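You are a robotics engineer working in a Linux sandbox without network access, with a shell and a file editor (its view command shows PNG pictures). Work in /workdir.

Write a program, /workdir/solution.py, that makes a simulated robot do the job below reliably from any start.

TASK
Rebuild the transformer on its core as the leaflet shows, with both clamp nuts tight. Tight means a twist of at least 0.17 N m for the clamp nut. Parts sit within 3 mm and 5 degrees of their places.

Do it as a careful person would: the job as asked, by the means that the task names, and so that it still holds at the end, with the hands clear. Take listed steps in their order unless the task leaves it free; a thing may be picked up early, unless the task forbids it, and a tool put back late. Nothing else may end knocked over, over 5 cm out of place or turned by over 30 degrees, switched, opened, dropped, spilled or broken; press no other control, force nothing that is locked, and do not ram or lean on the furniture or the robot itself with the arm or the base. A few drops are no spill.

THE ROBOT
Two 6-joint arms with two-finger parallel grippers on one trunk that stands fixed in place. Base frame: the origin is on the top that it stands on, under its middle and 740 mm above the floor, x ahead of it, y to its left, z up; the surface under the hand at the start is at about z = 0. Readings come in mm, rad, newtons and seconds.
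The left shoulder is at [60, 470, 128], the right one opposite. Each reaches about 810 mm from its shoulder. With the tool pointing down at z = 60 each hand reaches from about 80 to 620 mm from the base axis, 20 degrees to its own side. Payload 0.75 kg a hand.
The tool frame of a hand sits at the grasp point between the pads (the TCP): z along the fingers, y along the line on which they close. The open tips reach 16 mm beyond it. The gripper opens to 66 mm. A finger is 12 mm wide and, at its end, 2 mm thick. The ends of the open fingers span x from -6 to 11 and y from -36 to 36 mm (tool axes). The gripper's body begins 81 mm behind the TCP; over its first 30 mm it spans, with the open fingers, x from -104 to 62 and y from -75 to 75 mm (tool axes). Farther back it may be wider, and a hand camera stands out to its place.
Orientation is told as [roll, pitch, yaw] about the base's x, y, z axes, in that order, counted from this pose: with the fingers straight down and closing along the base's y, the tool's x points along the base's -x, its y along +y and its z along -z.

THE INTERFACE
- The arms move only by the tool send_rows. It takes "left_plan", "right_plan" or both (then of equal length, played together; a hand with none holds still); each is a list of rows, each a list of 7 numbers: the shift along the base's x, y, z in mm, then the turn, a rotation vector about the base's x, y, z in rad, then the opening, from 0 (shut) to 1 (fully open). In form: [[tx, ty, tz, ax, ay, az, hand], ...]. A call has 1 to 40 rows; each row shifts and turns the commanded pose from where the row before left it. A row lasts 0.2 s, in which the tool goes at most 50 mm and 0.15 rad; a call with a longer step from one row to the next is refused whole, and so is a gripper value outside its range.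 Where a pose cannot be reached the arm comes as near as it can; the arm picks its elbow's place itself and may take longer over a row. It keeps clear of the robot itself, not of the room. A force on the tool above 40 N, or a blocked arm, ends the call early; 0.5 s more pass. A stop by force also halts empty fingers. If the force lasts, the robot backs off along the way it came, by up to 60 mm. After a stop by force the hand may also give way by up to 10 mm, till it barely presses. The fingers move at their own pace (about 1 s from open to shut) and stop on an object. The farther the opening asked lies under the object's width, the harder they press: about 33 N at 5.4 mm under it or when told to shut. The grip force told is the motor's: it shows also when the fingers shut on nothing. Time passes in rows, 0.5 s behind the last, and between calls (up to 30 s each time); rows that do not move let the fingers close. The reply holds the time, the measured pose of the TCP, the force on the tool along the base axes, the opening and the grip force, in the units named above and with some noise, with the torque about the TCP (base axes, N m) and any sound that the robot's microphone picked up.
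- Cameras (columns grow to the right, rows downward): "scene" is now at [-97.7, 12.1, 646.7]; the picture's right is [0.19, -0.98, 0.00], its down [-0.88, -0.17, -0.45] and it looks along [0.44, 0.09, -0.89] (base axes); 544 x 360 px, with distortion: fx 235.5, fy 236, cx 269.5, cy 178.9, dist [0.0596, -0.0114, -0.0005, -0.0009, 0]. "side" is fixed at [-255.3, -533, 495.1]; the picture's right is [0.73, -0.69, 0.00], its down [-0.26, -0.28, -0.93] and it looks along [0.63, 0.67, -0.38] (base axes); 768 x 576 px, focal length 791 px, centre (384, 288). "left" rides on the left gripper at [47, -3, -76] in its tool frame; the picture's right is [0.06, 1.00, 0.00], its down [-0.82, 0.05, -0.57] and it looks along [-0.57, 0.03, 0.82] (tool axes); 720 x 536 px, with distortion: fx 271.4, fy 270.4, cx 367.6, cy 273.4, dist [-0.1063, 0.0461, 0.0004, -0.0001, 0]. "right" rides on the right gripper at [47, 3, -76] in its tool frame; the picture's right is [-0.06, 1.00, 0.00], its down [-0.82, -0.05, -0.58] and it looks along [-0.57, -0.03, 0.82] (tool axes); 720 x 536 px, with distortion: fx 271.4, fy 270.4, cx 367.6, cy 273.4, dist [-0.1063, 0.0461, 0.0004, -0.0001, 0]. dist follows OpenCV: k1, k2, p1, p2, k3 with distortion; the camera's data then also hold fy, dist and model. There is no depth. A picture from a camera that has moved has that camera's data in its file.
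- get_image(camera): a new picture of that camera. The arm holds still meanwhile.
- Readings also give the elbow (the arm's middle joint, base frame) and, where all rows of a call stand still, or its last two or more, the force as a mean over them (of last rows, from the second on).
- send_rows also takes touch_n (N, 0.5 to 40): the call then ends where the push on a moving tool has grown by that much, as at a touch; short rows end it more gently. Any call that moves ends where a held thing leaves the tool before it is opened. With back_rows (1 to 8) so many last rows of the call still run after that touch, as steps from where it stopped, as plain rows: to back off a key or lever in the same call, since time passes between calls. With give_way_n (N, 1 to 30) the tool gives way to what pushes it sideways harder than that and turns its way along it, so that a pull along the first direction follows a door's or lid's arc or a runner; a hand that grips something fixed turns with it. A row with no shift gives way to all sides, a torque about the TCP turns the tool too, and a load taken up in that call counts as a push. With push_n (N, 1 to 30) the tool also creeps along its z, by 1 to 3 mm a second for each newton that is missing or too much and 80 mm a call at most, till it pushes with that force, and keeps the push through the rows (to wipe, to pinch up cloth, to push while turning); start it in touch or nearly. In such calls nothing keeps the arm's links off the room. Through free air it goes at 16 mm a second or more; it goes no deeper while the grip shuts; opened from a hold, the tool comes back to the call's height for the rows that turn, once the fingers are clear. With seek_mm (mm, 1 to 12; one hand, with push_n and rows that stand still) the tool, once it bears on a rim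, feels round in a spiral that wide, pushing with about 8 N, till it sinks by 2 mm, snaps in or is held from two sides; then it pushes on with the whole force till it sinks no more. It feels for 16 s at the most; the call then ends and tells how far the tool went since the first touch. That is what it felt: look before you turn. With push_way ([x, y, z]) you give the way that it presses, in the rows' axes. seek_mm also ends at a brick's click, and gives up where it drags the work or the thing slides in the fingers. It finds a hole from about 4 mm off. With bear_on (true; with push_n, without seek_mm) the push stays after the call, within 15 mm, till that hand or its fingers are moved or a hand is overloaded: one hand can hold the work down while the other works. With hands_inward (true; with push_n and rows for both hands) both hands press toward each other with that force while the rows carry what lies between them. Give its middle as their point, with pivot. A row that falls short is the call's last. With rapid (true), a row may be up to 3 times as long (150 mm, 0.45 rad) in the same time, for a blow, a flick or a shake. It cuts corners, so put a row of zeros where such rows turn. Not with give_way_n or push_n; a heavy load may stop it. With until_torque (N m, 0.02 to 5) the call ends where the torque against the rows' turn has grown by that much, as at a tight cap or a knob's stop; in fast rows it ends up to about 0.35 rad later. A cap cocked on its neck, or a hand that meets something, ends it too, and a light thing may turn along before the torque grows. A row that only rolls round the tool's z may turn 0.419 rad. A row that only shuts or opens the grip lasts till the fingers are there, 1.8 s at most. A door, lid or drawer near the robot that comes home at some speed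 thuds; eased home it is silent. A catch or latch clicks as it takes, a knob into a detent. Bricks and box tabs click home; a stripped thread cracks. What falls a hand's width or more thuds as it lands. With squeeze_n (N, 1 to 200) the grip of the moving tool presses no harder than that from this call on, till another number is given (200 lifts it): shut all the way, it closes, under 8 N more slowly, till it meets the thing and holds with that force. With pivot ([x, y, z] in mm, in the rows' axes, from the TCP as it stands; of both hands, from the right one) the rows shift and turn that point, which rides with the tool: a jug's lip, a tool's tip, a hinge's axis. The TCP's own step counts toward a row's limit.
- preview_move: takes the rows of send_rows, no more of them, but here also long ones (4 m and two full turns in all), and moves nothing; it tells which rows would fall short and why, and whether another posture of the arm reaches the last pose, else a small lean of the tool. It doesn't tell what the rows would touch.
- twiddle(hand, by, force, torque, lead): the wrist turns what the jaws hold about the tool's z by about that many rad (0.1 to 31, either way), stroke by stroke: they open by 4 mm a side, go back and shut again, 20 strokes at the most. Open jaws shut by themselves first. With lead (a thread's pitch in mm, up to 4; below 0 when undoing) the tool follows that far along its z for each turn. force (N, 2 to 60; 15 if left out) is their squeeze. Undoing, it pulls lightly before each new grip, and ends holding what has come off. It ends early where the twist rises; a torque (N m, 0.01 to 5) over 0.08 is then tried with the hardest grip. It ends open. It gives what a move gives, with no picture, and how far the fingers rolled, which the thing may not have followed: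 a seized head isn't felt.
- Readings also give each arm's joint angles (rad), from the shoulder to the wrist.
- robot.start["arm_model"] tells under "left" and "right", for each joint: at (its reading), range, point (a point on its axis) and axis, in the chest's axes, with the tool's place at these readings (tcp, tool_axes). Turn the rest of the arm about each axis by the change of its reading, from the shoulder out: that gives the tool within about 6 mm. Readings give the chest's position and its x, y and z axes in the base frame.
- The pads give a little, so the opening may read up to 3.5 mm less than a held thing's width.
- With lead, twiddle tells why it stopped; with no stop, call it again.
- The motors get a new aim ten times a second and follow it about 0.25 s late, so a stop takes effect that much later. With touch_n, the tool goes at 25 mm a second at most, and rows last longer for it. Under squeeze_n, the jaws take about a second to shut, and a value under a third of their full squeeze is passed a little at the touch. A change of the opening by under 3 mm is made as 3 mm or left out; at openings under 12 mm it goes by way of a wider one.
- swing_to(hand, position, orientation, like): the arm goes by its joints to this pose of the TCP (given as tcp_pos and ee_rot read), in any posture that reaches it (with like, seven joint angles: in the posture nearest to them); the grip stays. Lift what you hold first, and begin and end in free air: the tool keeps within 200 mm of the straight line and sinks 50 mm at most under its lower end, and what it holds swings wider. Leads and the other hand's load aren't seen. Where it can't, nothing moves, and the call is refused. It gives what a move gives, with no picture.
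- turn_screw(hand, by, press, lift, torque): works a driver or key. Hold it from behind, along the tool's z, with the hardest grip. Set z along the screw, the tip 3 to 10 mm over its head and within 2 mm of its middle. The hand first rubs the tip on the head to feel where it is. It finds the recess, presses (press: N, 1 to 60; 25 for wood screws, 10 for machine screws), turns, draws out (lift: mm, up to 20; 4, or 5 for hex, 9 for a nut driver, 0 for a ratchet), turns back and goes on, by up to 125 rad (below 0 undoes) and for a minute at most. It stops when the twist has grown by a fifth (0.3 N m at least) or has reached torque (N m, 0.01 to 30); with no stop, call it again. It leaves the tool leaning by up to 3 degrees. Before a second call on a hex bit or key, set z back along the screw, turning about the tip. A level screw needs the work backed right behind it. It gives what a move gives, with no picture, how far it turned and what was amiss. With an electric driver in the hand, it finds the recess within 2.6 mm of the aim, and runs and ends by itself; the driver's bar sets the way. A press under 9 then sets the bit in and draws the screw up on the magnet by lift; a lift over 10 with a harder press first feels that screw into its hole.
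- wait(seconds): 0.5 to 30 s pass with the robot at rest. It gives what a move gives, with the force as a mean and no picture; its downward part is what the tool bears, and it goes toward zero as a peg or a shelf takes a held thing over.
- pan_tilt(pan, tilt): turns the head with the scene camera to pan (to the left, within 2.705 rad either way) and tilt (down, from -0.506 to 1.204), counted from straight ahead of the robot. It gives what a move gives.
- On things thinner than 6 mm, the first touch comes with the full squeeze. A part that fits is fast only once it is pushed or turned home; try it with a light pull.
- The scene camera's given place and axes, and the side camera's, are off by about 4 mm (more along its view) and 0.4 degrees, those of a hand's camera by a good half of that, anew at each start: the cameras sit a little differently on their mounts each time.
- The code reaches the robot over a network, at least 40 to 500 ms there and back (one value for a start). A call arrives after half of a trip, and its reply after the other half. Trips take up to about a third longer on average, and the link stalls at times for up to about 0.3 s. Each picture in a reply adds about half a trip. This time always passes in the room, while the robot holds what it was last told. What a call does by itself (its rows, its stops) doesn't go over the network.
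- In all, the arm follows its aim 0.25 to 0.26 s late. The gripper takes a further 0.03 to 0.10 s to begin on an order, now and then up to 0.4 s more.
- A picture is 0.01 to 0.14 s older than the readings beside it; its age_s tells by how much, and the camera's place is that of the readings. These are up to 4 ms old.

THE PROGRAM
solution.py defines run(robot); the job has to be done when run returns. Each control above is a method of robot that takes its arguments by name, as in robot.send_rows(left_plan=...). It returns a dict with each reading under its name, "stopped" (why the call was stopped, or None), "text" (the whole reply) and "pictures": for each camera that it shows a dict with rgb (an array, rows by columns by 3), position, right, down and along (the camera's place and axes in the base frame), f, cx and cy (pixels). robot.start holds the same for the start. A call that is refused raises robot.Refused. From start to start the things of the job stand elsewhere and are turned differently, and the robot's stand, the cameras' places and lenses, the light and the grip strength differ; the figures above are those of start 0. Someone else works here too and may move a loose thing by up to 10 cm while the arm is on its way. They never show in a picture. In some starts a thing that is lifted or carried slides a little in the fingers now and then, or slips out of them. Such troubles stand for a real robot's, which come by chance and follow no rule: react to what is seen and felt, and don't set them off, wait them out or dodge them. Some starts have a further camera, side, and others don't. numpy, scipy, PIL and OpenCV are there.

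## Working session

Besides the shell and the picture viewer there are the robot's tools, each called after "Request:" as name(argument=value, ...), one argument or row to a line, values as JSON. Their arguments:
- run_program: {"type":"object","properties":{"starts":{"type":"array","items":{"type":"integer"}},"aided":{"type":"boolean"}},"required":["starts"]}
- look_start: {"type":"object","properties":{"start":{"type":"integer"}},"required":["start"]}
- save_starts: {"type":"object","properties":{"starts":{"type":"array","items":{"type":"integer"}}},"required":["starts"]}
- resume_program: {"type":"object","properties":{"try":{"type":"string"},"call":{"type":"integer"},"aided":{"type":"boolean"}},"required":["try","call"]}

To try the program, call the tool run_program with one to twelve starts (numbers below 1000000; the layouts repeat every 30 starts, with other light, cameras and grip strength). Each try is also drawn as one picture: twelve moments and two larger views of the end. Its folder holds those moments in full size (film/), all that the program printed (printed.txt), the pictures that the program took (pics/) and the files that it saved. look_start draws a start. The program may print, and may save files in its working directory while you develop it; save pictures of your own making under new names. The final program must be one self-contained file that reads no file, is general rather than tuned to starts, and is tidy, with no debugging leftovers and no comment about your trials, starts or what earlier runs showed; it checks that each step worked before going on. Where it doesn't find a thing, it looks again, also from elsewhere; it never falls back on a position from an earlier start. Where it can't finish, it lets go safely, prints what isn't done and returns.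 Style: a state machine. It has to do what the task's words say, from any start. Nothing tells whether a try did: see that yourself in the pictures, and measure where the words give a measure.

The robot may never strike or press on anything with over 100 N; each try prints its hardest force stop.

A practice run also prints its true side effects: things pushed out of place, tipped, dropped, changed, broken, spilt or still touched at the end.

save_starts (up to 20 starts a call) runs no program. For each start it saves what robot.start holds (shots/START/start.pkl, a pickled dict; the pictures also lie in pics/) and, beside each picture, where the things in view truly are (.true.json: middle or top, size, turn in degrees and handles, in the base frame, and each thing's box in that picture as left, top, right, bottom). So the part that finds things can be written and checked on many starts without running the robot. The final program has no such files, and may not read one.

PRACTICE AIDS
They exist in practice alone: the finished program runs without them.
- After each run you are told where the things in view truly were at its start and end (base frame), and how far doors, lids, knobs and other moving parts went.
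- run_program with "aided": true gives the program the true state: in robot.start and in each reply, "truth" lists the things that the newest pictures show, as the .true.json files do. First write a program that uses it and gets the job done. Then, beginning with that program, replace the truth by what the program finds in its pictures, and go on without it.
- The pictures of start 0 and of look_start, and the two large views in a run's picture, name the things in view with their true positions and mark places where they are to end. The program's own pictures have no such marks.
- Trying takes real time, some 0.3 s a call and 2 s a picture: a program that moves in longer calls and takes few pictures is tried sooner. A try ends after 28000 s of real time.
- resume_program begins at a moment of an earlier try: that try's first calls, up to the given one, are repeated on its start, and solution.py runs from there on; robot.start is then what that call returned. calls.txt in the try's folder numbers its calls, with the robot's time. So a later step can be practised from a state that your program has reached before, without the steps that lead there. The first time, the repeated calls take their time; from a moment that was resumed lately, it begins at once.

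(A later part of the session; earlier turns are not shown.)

```bash
cd /workdir && cmp solution.py final.py && cmp solution.py final_v1.py && wc -l solution.py && ls runs | tail -14 && ls runs/043_start56 runs/043_start56/film
```

```text
1967 solution.py
042_start50
042_start51
043_start52
043_start53
043_start54
043_start55
043_start56
043_start57
043_start58
043_start59
043_start60
043_start61
043_start62
043_start63
runs/043_start56:
calls.txt
film
film.png
pics
printed.txt
solution.py

runs/043_start56/film:
00_0s.png
01_60s.png
02_109s.png
03_170s.png
04_259s.png
05_402s.png
06_648s.png
07_761s.png
08_877s.png
09_1002s.png
10_1171s.png
11_1437s.png
```

```bash
cd /workdir && sed -n 1,520p solution.py
```

```text
import math
from collections import namedtuple
from contextlib import suppress
from enum import Enum, auto
from functools import cached_property, lru_cache, reduce

import cv2
import numpy as np
from scipy.spatial import ConvexHull, cKDTree
from scipy.spatial.transform import Rotation

UP = np.array([0.0, 0.0, 1.0])
DOWN = np.diag([-1.0, 1.0, -1.0])          # tool axes with the fingers straight down
QUARTER = math.pi / 2
rad, norm = math.radians, np.linalg.norm


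# ---------------------------------------------------------------- geometry

def rotation(vector):
    return cv2.Rodrigues(np.asarray(vector, float))[0]


def rotvec(matrix):
    return Rotation.from_matrix(matrix[:3, :3]).as_rotvec()


def pose(place=(0, 0, 0), axes=None):
    T = np.eye(4)
    T[:3, 3] = place
    if axes is not None:
        T[:3, :3] = axes
    return T


def flat_pose(x, y, yaw, z=0.0):
    return pose((x, y, z), rotation((0, 0, yaw)))


def tool_pose(place, yaw, lean=(0, 0)):
    """A pose with the fingers down, turned by yaw and then leaned by a level rotation vector."""
    return pose(place, rotation((*lean, 0)) @ rotation((0, 0, yaw)) @ DOWN)


def inverse(T):
    return pose(-T[:3, :3].T @ T[:3, 3], T[:3, :3].T)


def apply(T, points):
    return np.asarray(points, float) @ T[:3, :3].T + T[:3, 3]


def shifted(T, shift):
    return pose(T[:3, 3] + shift, T[:3, :3])


def at_height(T, z):
    return pose((*T[:2, 3], z), T[:3, :3])


def yaw_of(T):
    return math.atan2(T[1, 0], T[0, 0])


def lean_of(T):
    """Angle between a frame's z axis and the vertical line."""
    return math.acos(min(1.0, abs(T[2, 2])))


def wrap(angle, period=2 * math.pi):
    return (angle + period / 2) % period - period / 2


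def unit(v):
    return v / np.maximum(norm(v, axis=-1, keepdims=True), 1e-9)


def difference(goal, now):
    """Shift and rotation vector that take one pose to the other."""
    return np.r_[goal[:3, 3] - now[:3, 3], rotvec(goal[:3, :3] @ now[:3, :3].T)]


def stepped(T, step):
    return pose(T[:3, 3] + step[:3], rotation(step[3:]) @ T[:3, :3])


def screw(twist):
    """The rigid motion of a twist (velocity of the origin, angular velocity)."""
    v, w = twist[:3], twist[3:]
    angle = max(norm(w), 1e-6)
    wv = np.cross(w, v)
    return pose(v + wv * (1 - math.cos(angle)) / angle ** 2
                + np.cross(w, wv) * (angle - math.sin(angle)) / angle ** 3, rotation(w))


def freedoms(frame, sigmas):
    """Twists along and about a frame's axes, each scaled by its standard deviation (mm, degrees)."""
    axes, origin = frame[:3, :3].T, frame[:3, 3]
    shifts = [np.r_[a, 0, 0, 0] * s for a, s in zip(axes, sigmas[:3]) if s]
    turns = [np.r_[np.cross(origin, a), a] * rad(s) for a, s in zip(axes, sigmas[3:]) if s]
    return np.array(shifts + turns)


# ---------------------------------------------------------------- models of the parts

TABLE, FINGER, PLATE, IRON, STEEL, COPPER, TAPE, BLACK = range(8)
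DARK = np.array([0, 1, 1, 1, 0, 0, 0, 1])            # materials that are always darker than the table
REDNESS = np.array([0, 0, 0, 0, 0, 1, -1, 0])        # materials that stand out by being red or blue


def rectangle(x0, x1, y0, y1):
    return [(x0, y0), (x1, y0), (x1, y1), (x0, y1)]


def circle(x, y, r, n=24):
    return [(x + r * math.cos(a), y + r * math.sin(a)) for a in np.arange(n) * 2 * math.pi / n]


class Shape:
    """A rigid body made of convex solids, with sample points along its edges."""

    def __init__(self, spacing=2.0):
        self.spacing = spacing
        self.solids = []                    # (planes, material, corner points)
        self.edges = np.zeros((0, 13))      # point, tangent, two face normals, 1 for a mark on a face
        self.repeat = None                  # the shift by which the stripes of laminated iron repeat

    def hull(self, points, material):
        planes = np.unique(ConvexHull(points).equations.round(5), axis=0)
        self.solids.append((planes, material, np.asarray(points, float)))
        return self

    def line(self, a, b, n1, n2, mark=0):
        a, b = np.asarray(a, float), np.asarray(b, float)
        count = max(1, int(norm(b - a) / self.spacing + 0.4321))
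        rows = [np.r_[a + (b - a) * (i + 0.5) / count, unit(b - a), n1, n2, mark] for i in range(count)]
        self.edges = np.vstack([self.edges, rows])

    def prism(self, outline, z0, z1, material, edges=True):
        """An upright prism over a counter-clockwise outline."""
        corners = np.c_[outline, np.zeros(len(outline))]
        self.hull(np.vstack([corners + z0 * UP, corners + z1 * UP]), material)
        following = np.roll(corners, -1, axis=0)
        sides = unit(np.cross(following - corners, UP))
        for i in range(len(corners) if edges else 0):
            self.line(corners[i] + z1 * UP, following[i] + z1 * UP, sides[i], UP)
            self.line(corners[i] + z0 * UP, following[i] + z0 * UP, sides[i], -UP)
            self.line(corners[i] + z0 * UP, corners[i] + z1 * UP, sides[i], sides[i - 1])
        return self

    def hole(self, x, y, z, r):
        """The rim of a round hole in a top face."""
        rim = np.c_[circle(x, y, r, 20), np.full(20, z)]
        for a, b in zip(rim, np.roll(rim, -1, axis=0)):
            self.line(a, b, UP, UP, mark=1)
        return self

    def corners(self):
        return np.vstack([points for _, _, points in self.solids])

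    def lowest(self, T):
        return apply(T, self.corners())[:, 2].min()

    @cached_property
    def height(self):
        return self.corners()[:, 2].max()

    def tipped(self, turn):
        """The pose in which it stands over the origin after this turn."""
        corners = self.corners() @ rotation(turn).T
        middle = (corners.min(0) + corners.max(0)) / 2
        return pose((-middle[0], -middle[1], -corners[:, 2].min()), rotation(turn))

    def on_edge(self, turn):
        """The same body after a turn, as a shape of its own."""
        T, shape = self.tipped(turn), Shape(self.spacing)
        for _, material, points in self.solids:
            shape.hull(apply(T, points), material)
        directions = self.edges[:, 3:12].reshape(-1, 3, 3) @ T[:3, :3].T
        shape.edges = np.c_[apply(T, self.edges[:, :3]), directions.reshape(-1, 9), self.edges[:, 12]]
        return shape

    @cached_property
    def cloud(self):
        """Points all over the surface."""
        clouds = [self.corners(), self.edges[::2, :3]]
        for planes, _, corners in self.solids:
            low, high = corners.min(0), corners.max(0)
            step = 2 * self.spacing + 1
            axes = [np.linspace(a, b, int((b - a) / step) + 2) for a, b in zip(low, high)]
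            points = np.stack(np.meshgrid(*axes), -1).reshape(-1, 3)
            heights = points @ planes[:, :3].T + planes[:, 3]
            height, face = heights.max(1), planes[heights.argmax(1), :3]
            keep = (height < 0.01) & (height > -step / 1.5) & (face[:, 2] > -0.9)
            clouds.append((points - height[:, None] * face)[keep])
        return np.vstack(clouds)

    def clearance(self, T, cloud):
        """The distance, up to 40 mm, from this shape at a pose to the nearest point of a cloud."""
        local = apply(inverse(T), cloud[abs(cloud[:, :2] - T[:2, 3]).max(1) < 220])
        gaps = [40.0]
        for planes, _, corners in self.solids:
            near = local[((local > corners.min(0) - 40) & (local < corners.max(0) + 40)).all(1)]
            gaps.append((near @ planes[:, :3].T + planes[:, 3]).max(1).min(initial=40))
        return min(gaps)


def cast(bodies, origin, rays):
    """Distance, material and face normal that each ray meets first among posed shapes."""
    depth = np.full(len(rays), np.inf)
    material = np.full(len(rays), TABLE)
    normal = np.zeros((len(rays), 3))
    for shape, T in bodies:
        start, ways = apply(inverse(T), origin), rays @ T[:3, :3]
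        for planes, kind, _ in shape.solids:
            slope = ways @ planes[:, :3].T
            reach = -(planes[:, :3] @ start + planes[:, 3]) / np.where(slope == 0, 1e-12, slope)
            entries = np.where(slope < 0, reach, -np.inf)
            entry, leave = entries.max(1), np.where(slope < 0, np.inf, reach).min(1)
            hit = np.flatnonzero((entry < leave) & (entry > 0) & (entry < depth))
            depth[hit], material[hit] = entry[hit], kind
            normal[hit] = planes[entries[hit].argmax(1), :3] @ T[:3, :3].T
    return depth, material, normal


def finger_shape(opening):
    """Both fingers in the tool frame."""
    blade = [(7, 0, 17), (-4, 0, 17), (7, 2, 17), (-4, 2, 17),
             (23, 6, -45), (-28, 7, -50), (21, 23, -43), (-26, 23, -50)]
    root = [(x, y, z) for x, z in ((27, -46), (29, -54), (16, -64), (0, -81), (-31, -81), (-31, -52), (18, -42))
            for y in (6, 29)]
    shape = Shape()
    for side in (1, -1):
        for points in (blade, root):
            shape.hull((np.array(points, float) + (0, opening / 2, 0)) * (1, side, 1), FINGER)
    return shape


@lru_cache(maxsize=None)
def hand_shape(opening):
    """The fingers, their rail, the wrist and the brackets of the cameras."""
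    shape = finger_shape(opening)
    for outline, z0, z1 in ((rectangle(-34, 34, -72, 72), -115, -75), (rectangle(-42, 36, -36, 36), -225, -110),
                            (rectangle(30, 64, -18, 18), -100, -64), (rectangle(-106, -30, -26, 26), -150, -96)):
        shape.prism(outline, z0, z1, FINGER, edges=False)
    return shape


def finger_edges():
    """Those edges of the wide open fingers that stand out in the hand's camera."""
    shape = Shape(1.5)
    for side in (1, -1):
        corners = np.array([(6.15, 33.38, 17.73), (-2.23, 33.38, 17.73), (6.15, 41.21, 17.73),
                            (-28, 40.82, -50), (20, 56, -38), (20, 40.82, -38)]) * (1, side, 1)
        near, far, outer, far_root, outer_root, _ = corners
        shape.hull(corners, BLACK)
        facing = (0.7, 0, -0.7)
        for a, b, share in ((far, far_root, 0.7), (outer, outer_root, 0.55), (near, far, 1)):
            shape.line(a, a + share * (b - a), facing, facing, mark=1)
    return shape


def core_shape():
    shape = Shape().prism(rectangle(-88, 88, -42, 42), 0, 6, PLATE).prism(rectangle(-48, 48, -16, 16), 6, 22, IRON)
    for x0, x1 in ((-48, -32), (-16, 16), (32, 48)):
        shape.prism(rectangle(x0, x1, -16, 16), 22, LEG_TOP, IRON)
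    for x in (-STUD_X, STUD_X):
        shape.prism(circle(x, 0, 2.9), 6, STUD_TOP - 1.2, STEEL)
        shape.prism(circle(x, 0, 1.9), STUD_TOP - 1.2, STUD_TOP, STEEL)
    return shape


def winding_shape(material):
    corner = [(25 + 6 * math.cos(a), 23 + 6 * math.sin(a)) for a in np.linspace(0, math.pi / 2, 5)]
    end = [(17, -29), *((x, -y) for x, y in corner[::-1]), *corner, (17, 29)]
    shape = Shape()
    for side in (1, -1):
        shape.prism(side * np.array(end), 0, 19, material)
        shape.prism(side * np.array(rectangle(-17, 17, 17, 29)), 0, 19, material)
    return shape


def block_shape(length, width, height, material):
    outline = rectangle(-length / 2, length / 2, -width / 2, width / 2)
    shape = Shape(1.5).prism(outline, 0, height, material)
    shape.repeat = np.array([0, 4, 0]) if material == IRON else None
    return shape


def nut_shape(wheel, collar):
    """A knurled wheel and a narrower collar, each between two heights."""
    shape = Shape(1.5).prism(circle(0, 0, 12.33, 36), *wheel, BLACK).hole(0, 0, 14, 3.3)
    return shape.prism(circle(0, 0, 7.5, 16), *collar, BLACK, edges=collar > wheel)


def leaflet_shape():
    """The leaflet on its stand; the origin is in the middle of its lower edge, x points behind it."""
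    return Shape(4).hull([(x, y, z) for x, z in ((0, 0), (135, 265), (192, 0)) for y in (-210, 210)], STEEL)


def stand_shape(shoulders):
    """The feet of the arms and the head's pole."""
    shape = Shape(4).prism(circle(0, 0, 52, 12), 0, 80, FINGER, edges=False)
    shape.hull([(*p, z) for x, z in ((0, 80), (-107, 420)) for p in circle(x, 0, 26, 8)], FINGER)
    for x, y, _ in shoulders:
        shape.prism(circle(x, y, 122, 12), 0, 25, FINGER, edges=False)
        shape.prism(circle(x, y, 85, 12), 25, 140, FINGER, edges=False)
    return shape


LEG_TOP, STUD_X, STUD_TOP = 70, 68, 106
SHAPES = {
    "leaflet": leaflet_shape(),
    "core": core_shape(),
    "bare winding": winding_shape(COPPER),
    "taped winding": winding_shape(TAPE),
    "shunt": block_shape(14, 40, 9, IRON),
    "yoke": block_shape(96, 32, 16, IRON),
    "clamp bar": block_shape(160, 24, 10, STEEL).hole(-STUD_X, 0, 9.5, 4).hole(STUD_X, 0, 9.5, 4),
    "nut": nut_shape((4, 14), (0, 4)),
    "yoke on edge": block_shape(96, 16, 32, BLACK),
    "clamp bar on edge": block_shape(160, 10, 24, STEEL),
    "shunt on edge": block_shape(9, 40, 14, IRON),
    "nut upside down": nut_shape((0, 10), (10, 14)),
    "nut on edge": nut_shape((0, 10), (10, 14)).on_edge((0, QUARTER, 0)),
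}


# ---------------------------------------------------------------- fitting models to pictures

CHANNELS = np.array([[1 / 3, 1 / 3, 1 / 3], [1, 0, -1]])      # brightness and redness, from log colours
PIXEL_ORIGIN = -0.5                                           # the lens data count from a pixel's corner
EDGE_TRUST = 0.1                                              # neighbouring edge points err alike


class View:
    """A picture with its lens model; camera is its pose in the base frame."""

    def __init__(self, picture):
        self.rgb = cv2.GaussianBlur(np.asarray(picture["rgb"], np.float32), (0, 0), 0.6)
        self.focal = np.array([picture["f"], picture.get("fy", picture["f"])])
        self.centre = np.array([picture["cx"], picture["cy"]]) + PIXEL_ORIGIN
        self.dist = np.array(picture.get("dist", np.zeros(5)), float)
        u, _, v = np.linalg.svd(np.array([picture["right"], picture["down"], picture["along"]]).T)
        self.camera = pose(picture["position"], u @ v)
        self.size = np.array(self.rgb.shape[1::-1])
        self.distances = None

    def distort(self, xy):
        k1, k2, p1, p2, k3 = self.dist
        x, y = xy[..., 0], xy[..., 1]
        r2 = np.minimum(x * x + y * y, 4.0)
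        g = 1 + r2 * (k1 + r2 * (k2 + r2 * k3))
        return np.stack([x * g + 2 * p1 * x * y + p2 * (r2 + 2 * x * x),
                         y * g + p1 * (r2 + 2 * y * y) + 2 * p2 * x * y], -1)

    def project(self, points):
        local = apply(inverse(self.camera), points)
        return self.distort(local[..., :2] / np.maximum(local[..., 2:], 1.0)) * self.focal + self.centre

    def rays(self, pixels):
        seen = (np.asarray(pixels, float) - self.centre) / self.focal
        xy = seen.copy()
        for _ in range(12):
            xy += 0.9 * (seen - self.distort(xy))
        return unit(np.concatenate([xy, np.ones_like(xy[..., :1])], -1)) @ self.camera[:3, :3].T

    def inside(self, pixels, margin=4):
        return ((pixels > margin) & (pixels < self.size - 1 - margin)).all(-1)

    def colours(self, pixels):
        """Colours at a two-dimensional array of pixel places."""
        return cv2.remap(self.rgb, pixels.astype(np.float32), None, cv2.INTER_LINEAR,
                         borderMode=cv2.BORDER_REPLICATE)


class Outline:
    """The edges of a posed shape that a view should show, given the other bodies round it."""

    def __init__(self, view, shape, T, others=()):
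        eye = view.camera[:3, 3]
        edges = shape.edges
        sight = edges[:, :3] - apply(inverse(T), eye)
        front1, front2 = ((edges[:, k:k + 3] * sight).sum(1) < 0 for k in (6, 9))
        mark = edges[:, 12] > 0
        rounded = ((edges[:, 6:9] * edges[:, 9:12]).sum(1) > 0.8) & ~mark
        edges = edges[np.where(rounded, front1 != front2, front1 | front2)]
        points = apply(T, edges[:, :3])
        pixels = view.project(points)
        along = view.project(points + 0.5 * edges[:, 3:6] @ T[:3, :3].T) - pixels
        scale = view.focal[0] / norm(points - eye, axis=1)
        keep = view.inside(pixels) & (norm(along, axis=1) > 0.1 * scale)
        spread = 2 * shape.spacing * norm(along[keep], axis=1)
        edges, points, pixels, along = edges[keep], points[keep], pixels[keep], unit(along[keep])
        across = np.c_[-along[:, 1], along[:, 0]]
        bodies = [(shape, T), *others]
        distance = norm(points - eye, axis=1)
        keep = cast(bodies, eye, unit(points - eye))[0] > distance - 1.5
        (d1, m1, n1), (d2, m2, n2) = (cast(bodies, eye, view.rays(pixels + s * across)) for s in (-0.8, 0.8))
        far1, far2 = np.minimum(d1, 1e4), np.minimum(d2, 1e4)
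        keep &= (m1 != m2) | ((n1 * n2).sum(1) < 0.7) | (abs(far1 - far2) > 8) | (edges[:, 12] > 0)
        keep &= (np.minimum(d1, d2) > distance - 8) & (m1 != FINGER) & (m2 != FINGER)
        self.local, self.pixels = edges[keep, :3], pixels[keep]
        self.along, self.across = along[keep], across[keep]
        self.sides = np.c_[m1, m2][keep]
        self.mark = edges[keep, 12] > 0
        # sign tells which way the brightness (channel 0) or the redness (channel 1) must step, if known.
        before, after = self.sides.T
        self.channel = (REDNESS[before] != REDNESS[after]).astype(int)
        brightening = DARK[before] * (after == TABLE) - DARK[after] * (before == TABLE)
        self.sign = np.where(self.channel, np.sign(REDNESS[after] - REDNESS[before]), brightening)
        # Crowded points count less, and so do lower edges, which contact shadows blur.
        self.worth = np.minimum(1, spread[keep] / 2) * np.where(edges[keep, 11] < -0.5, 0.4, 1)

    def __len__(self):
        return len(self.local)

    def find(self, view, span, count=4):
        """Offsets and strengths of the best steps in colour across each edge point."""
        offsets = np.arange(-span - 1, span + 1.1, 0.5)
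        line = self.pixels[:, None] + offsets[:, None] * self.across[:, None]
        profile = sum(view.colours(line + s * self.along[:, None]) for s in (-1.5, 0, 1.5)) / 3
        step = profile[:, 2:] - profile[:, :-2]
        size = norm(step, axis=2)
        logs = np.log(profile + 15) @ CHANNELS.T
        way = np.take_along_axis(logs[:, 2:] - logs[:, :-2], self.channel[:, None, None], 2)[..., 0]
        way *= self.sign[:, None]
        before, middle, after = size[:, :-2], size[:, 1:-1], size[:, 2:]
        peaks = np.where((middle > before) & (middle >= after), middle, 0)
        place = offsets[2:-2] + 0.25 * (before - after) / np.minimum(before - 2 * middle + after, -1e-6)
        contrast = peaks / (norm(profile[:, 2:-2], axis=2) + 30)
        contrast = np.where(self.sign[:, None] != 0, np.maximum(way[:, 1:-1], 0) * (peaks > 0), contrast)
        best = np.argsort(-contrast, axis=1)[:, :count]
        contrast = np.take_along_axis(contrast, best, 1)
        typical = np.where(self.sign != 0, 0.08, 0.03)[:, None]
        strength = contrast ** 2 / (contrast ** 2 + typical ** 2)
        return np.take_along_axis(place, best, 1), strength


class Fit:
    """A shape's pose fitted to a view. The pose moves by the twists in free, each with a unit prior."""

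    def __init__(self, view, shape, T, free, others=(), attached=(), start=None, spans=(8, 4, 2.5)):
        self.amounts = np.zeros(len(free)) if start is None else np.array(start, float)
        self.score, self.count = 0.0, 0
        self.information = np.eye(len(free))
        for span in spans:
            self.pose = screw(self.amounts @ free) @ T
            self.outline = Outline(view, shape, self.pose, [*others, *((s, self.pose @ P) for s, P in attached)])
            if len(self.outline) < 12:
                self.score = 0.0
                return
            self.settle(view, free, span)
        self.pose = screw(self.amounts @ free) @ T

    def settle(self, view, free, span):
        """Match edge points softly to the steps found, tightening the match as the pose converges."""
        outline = self.outline
        place, strength = outline.find(view, span)
        points = apply(self.pose, outline.local)
        moved = points + 1e-2 * (free[:, None, :3] + np.cross(free[:, None, 3:], points))
        J = ((view.project(moved) - outline.pixels) * outline.across).sum(2).T / 1e-2
        change = np.zeros(len(free))
        for sigma in np.geomspace(span / 2, max(0.6, span / 6), 8):
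            error = place - (J @ change)[:, None]
            weight = strength * np.exp(-0.5 * (error / sigma) ** 2)
            weight *= outline.worth[:, None] / (weight.sum(1, keepdims=True) + 0.15)
            trust = EDGE_TRUST / sigma ** 2
            self.information = trust * (J.T * weight.sum(1)) @ J + np.eye(len(free))
            change += np.linalg.solve(self.information,
                                      trust * J.T @ (weight * error).sum(1) - self.amounts - change)
        self.amounts = self.amounts + change
        error = place - (J @ change)[:, None]
        self.support = (strength * np.exp(-0.5 * (error / 0.8) ** 2)).max(1)
        self.score, self.count = float(np.average(self.support, weights=outline.worth)), outline.worth.sum()


def edge_distances(view):
    """For each channel and 16 directions, each pixel's distance to the nearest step up in that direction."""
    logs = np.log(cv2.GaussianBlur(view.rgb, (0, 0), 0.9) + 15) @ CHANNELS.T.astype(np.float32)
    maps = []
    for image, threshold in zip(cv2.split(logs), (130, 250)):
        dx, dy = (np.int16(cv2.Sobel(image, cv2.CV_32F, *d) * 1000) for d in ((1, 0), (0, 1)))
        edges = cv2.Canny(dx, dy, threshold / 2, threshold, L2gradient=True) > 0
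        angle = np.arctan2(dy, dx)
        maps.append([cv2.distanceTransform(np.uint8(~(edges & (abs(wrap(angle - k * math.pi / 8)) < 0.33))),
                                           cv2.DIST_L2, 3) for k in range(16)])
    return np.array(maps)


def search(view, shape, T, free, others=(), attached=(), tries=3):
    """The best Fit over the whole prior: a swarm of poses is annealed, and its best few are refined."""
    outline = Outline(view, shape, T, [*others, *((s, T @ P) for s, P in attached)])
    if len(outline) < 12:
        return Fit(view, shape, T, free, others, attached)
    if view.distances is None:
        view.distances = edge_distances(view)
    random = np.random.default_rng(len(outline))
    weight = np.where(outline.sign != 0, 1.0, 0.3) * outline.worth
    chosen = random.choice(len(outline), min(len(outline), 140), replace=False, p=weight / weight.sum())
    points, sign, channel = apply(T, outline.local[chosen]), outline.sign[chosen], outline.channel[chosen]
    ahead = view.rays(outline.pixels[chosen] + outline.along[chosen])
    ahead = view.camera[:3, 3] + ahead * norm(points - view.camera[:3, 3], axis=1, keepdims=True)

    def rate(swarm, blur):
        twists = swarm @ free
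        v, w = twists[:, :3], twists[:, 3:]
        turn = Rotation.from_rotvec(w).as_matrix().transpose(0, 2, 1)
        shift = (v + np.cross(w, v) / 2 + np.cross(w, np.cross(w, v)) / 6)[:, None]
        pixels = view.project(points @ turn + shift)
        along = view.project(ahead @ turn + shift) - pixels
        way = np.rint(np.arctan2(along[..., 0], -along[..., 1]) * 8 / math.pi).astype(int)
        u, r = np.clip(np.rint(pixels), 0, view.size - 1).astype(int).transpose(2, 0, 1)
        distance = np.minimum(np.where(sign >= 0, view.distances[channel, way % 16, r, u], 99),
                              np.where(sign <= 0, view.distances[channel, (way + 8) % 16, r, u], 99))
        match = np.where(view.inside(pixels), 1 / (1 + (distance / blur) ** 2), 0.25)
        return np.average(match, 1, weight[chosen]) - 0.003 * (swarm ** 2).sum(1)

    moved = points + 1e-2 * (free[:, None, :3] + np.cross(free[:, None, 3:], points))
    J = (view.project(moved) - view.project(points)).reshape(len(free), -1) / 1e-2
```

View /workdir/runs/043_start56/film.png

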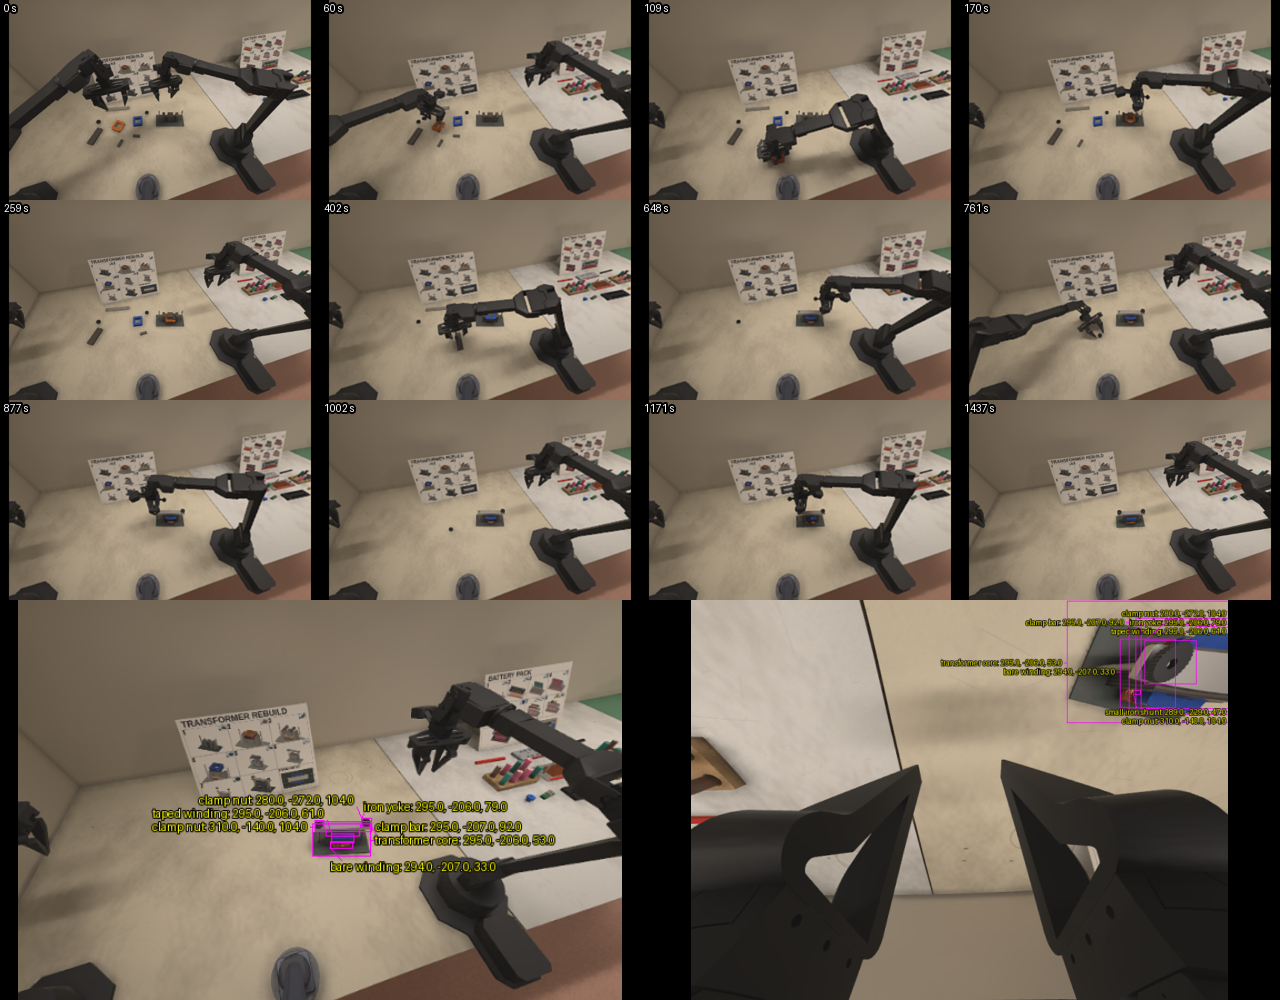

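View /workdir/runs/043_start59/film.png

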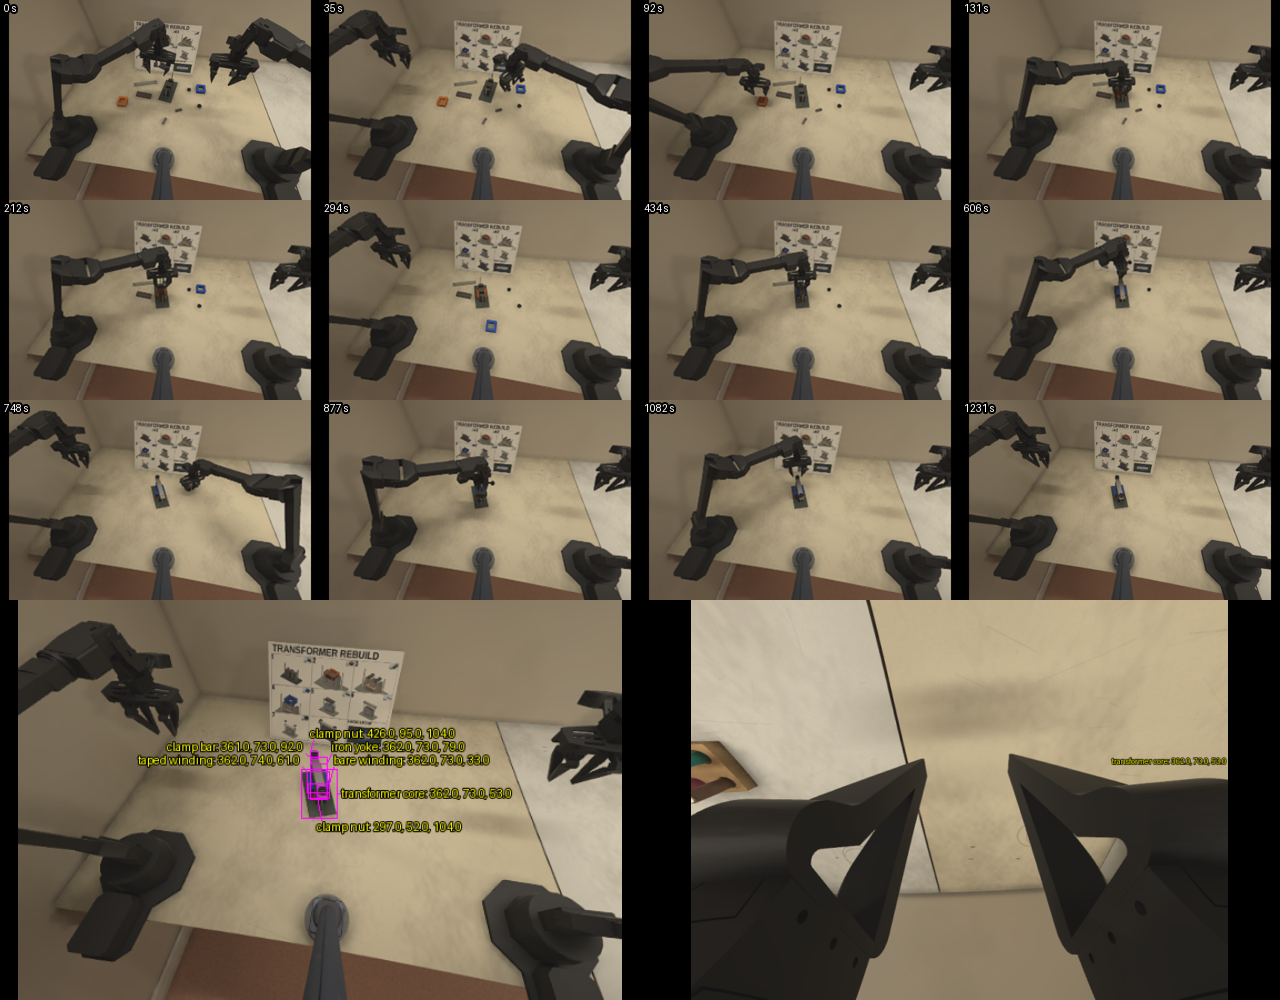

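```bash
cd /workdir && for s in 52 53 54 55 56 57 58 59 60 61 62 63; do echo "== $s"; cat runs/043_start$s/printed.txt; done
```

```text
== 52
TIGHTEN: the fingers don't get hold of the nut
Done: all parts are seated and both nuts are tight.
== 53
Done: all parts are seated and both nuts are tight.
== 54
Done: all parts are seated and both nuts are tight.
== 55
TAKE: the bare winding isn't where it was
CARRY: the part slipped out of the fingers
Done: all parts are seated and both nuts are tight.
== 56
TAKE: the shunt isn't where it was
SET_DOWN: the part slipped out of the fingers
SET_DOWN: the part slipped out of the fingers
CARRY: the part slipped out of the fingers
Done: all parts are seated and both nuts are tight.
== 57
CARRY: the part slipped out of the fingers
Done: all parts are seated and both nuts are tight.
== 58
Done: all parts are seated and both nuts are tight.
== 59
TAKE: the taped winding isn't where it was
Done: all parts are seated and both nuts are tight.
== 60
TAKE: the shunt isn't where it was
TIGHTEN: the nut doesn't hold 0.145 N m
Done: all parts are seated and both nuts are tight.
== 61
Done: all parts are seated and both nuts are tight.
== 62
TAKE: the nut isn't where it was
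Done: all parts are seated and both nuts are tight.
== 63
TAKE: the taped winding isn't where it was
Done: all parts are seated and both nuts are tight.
```

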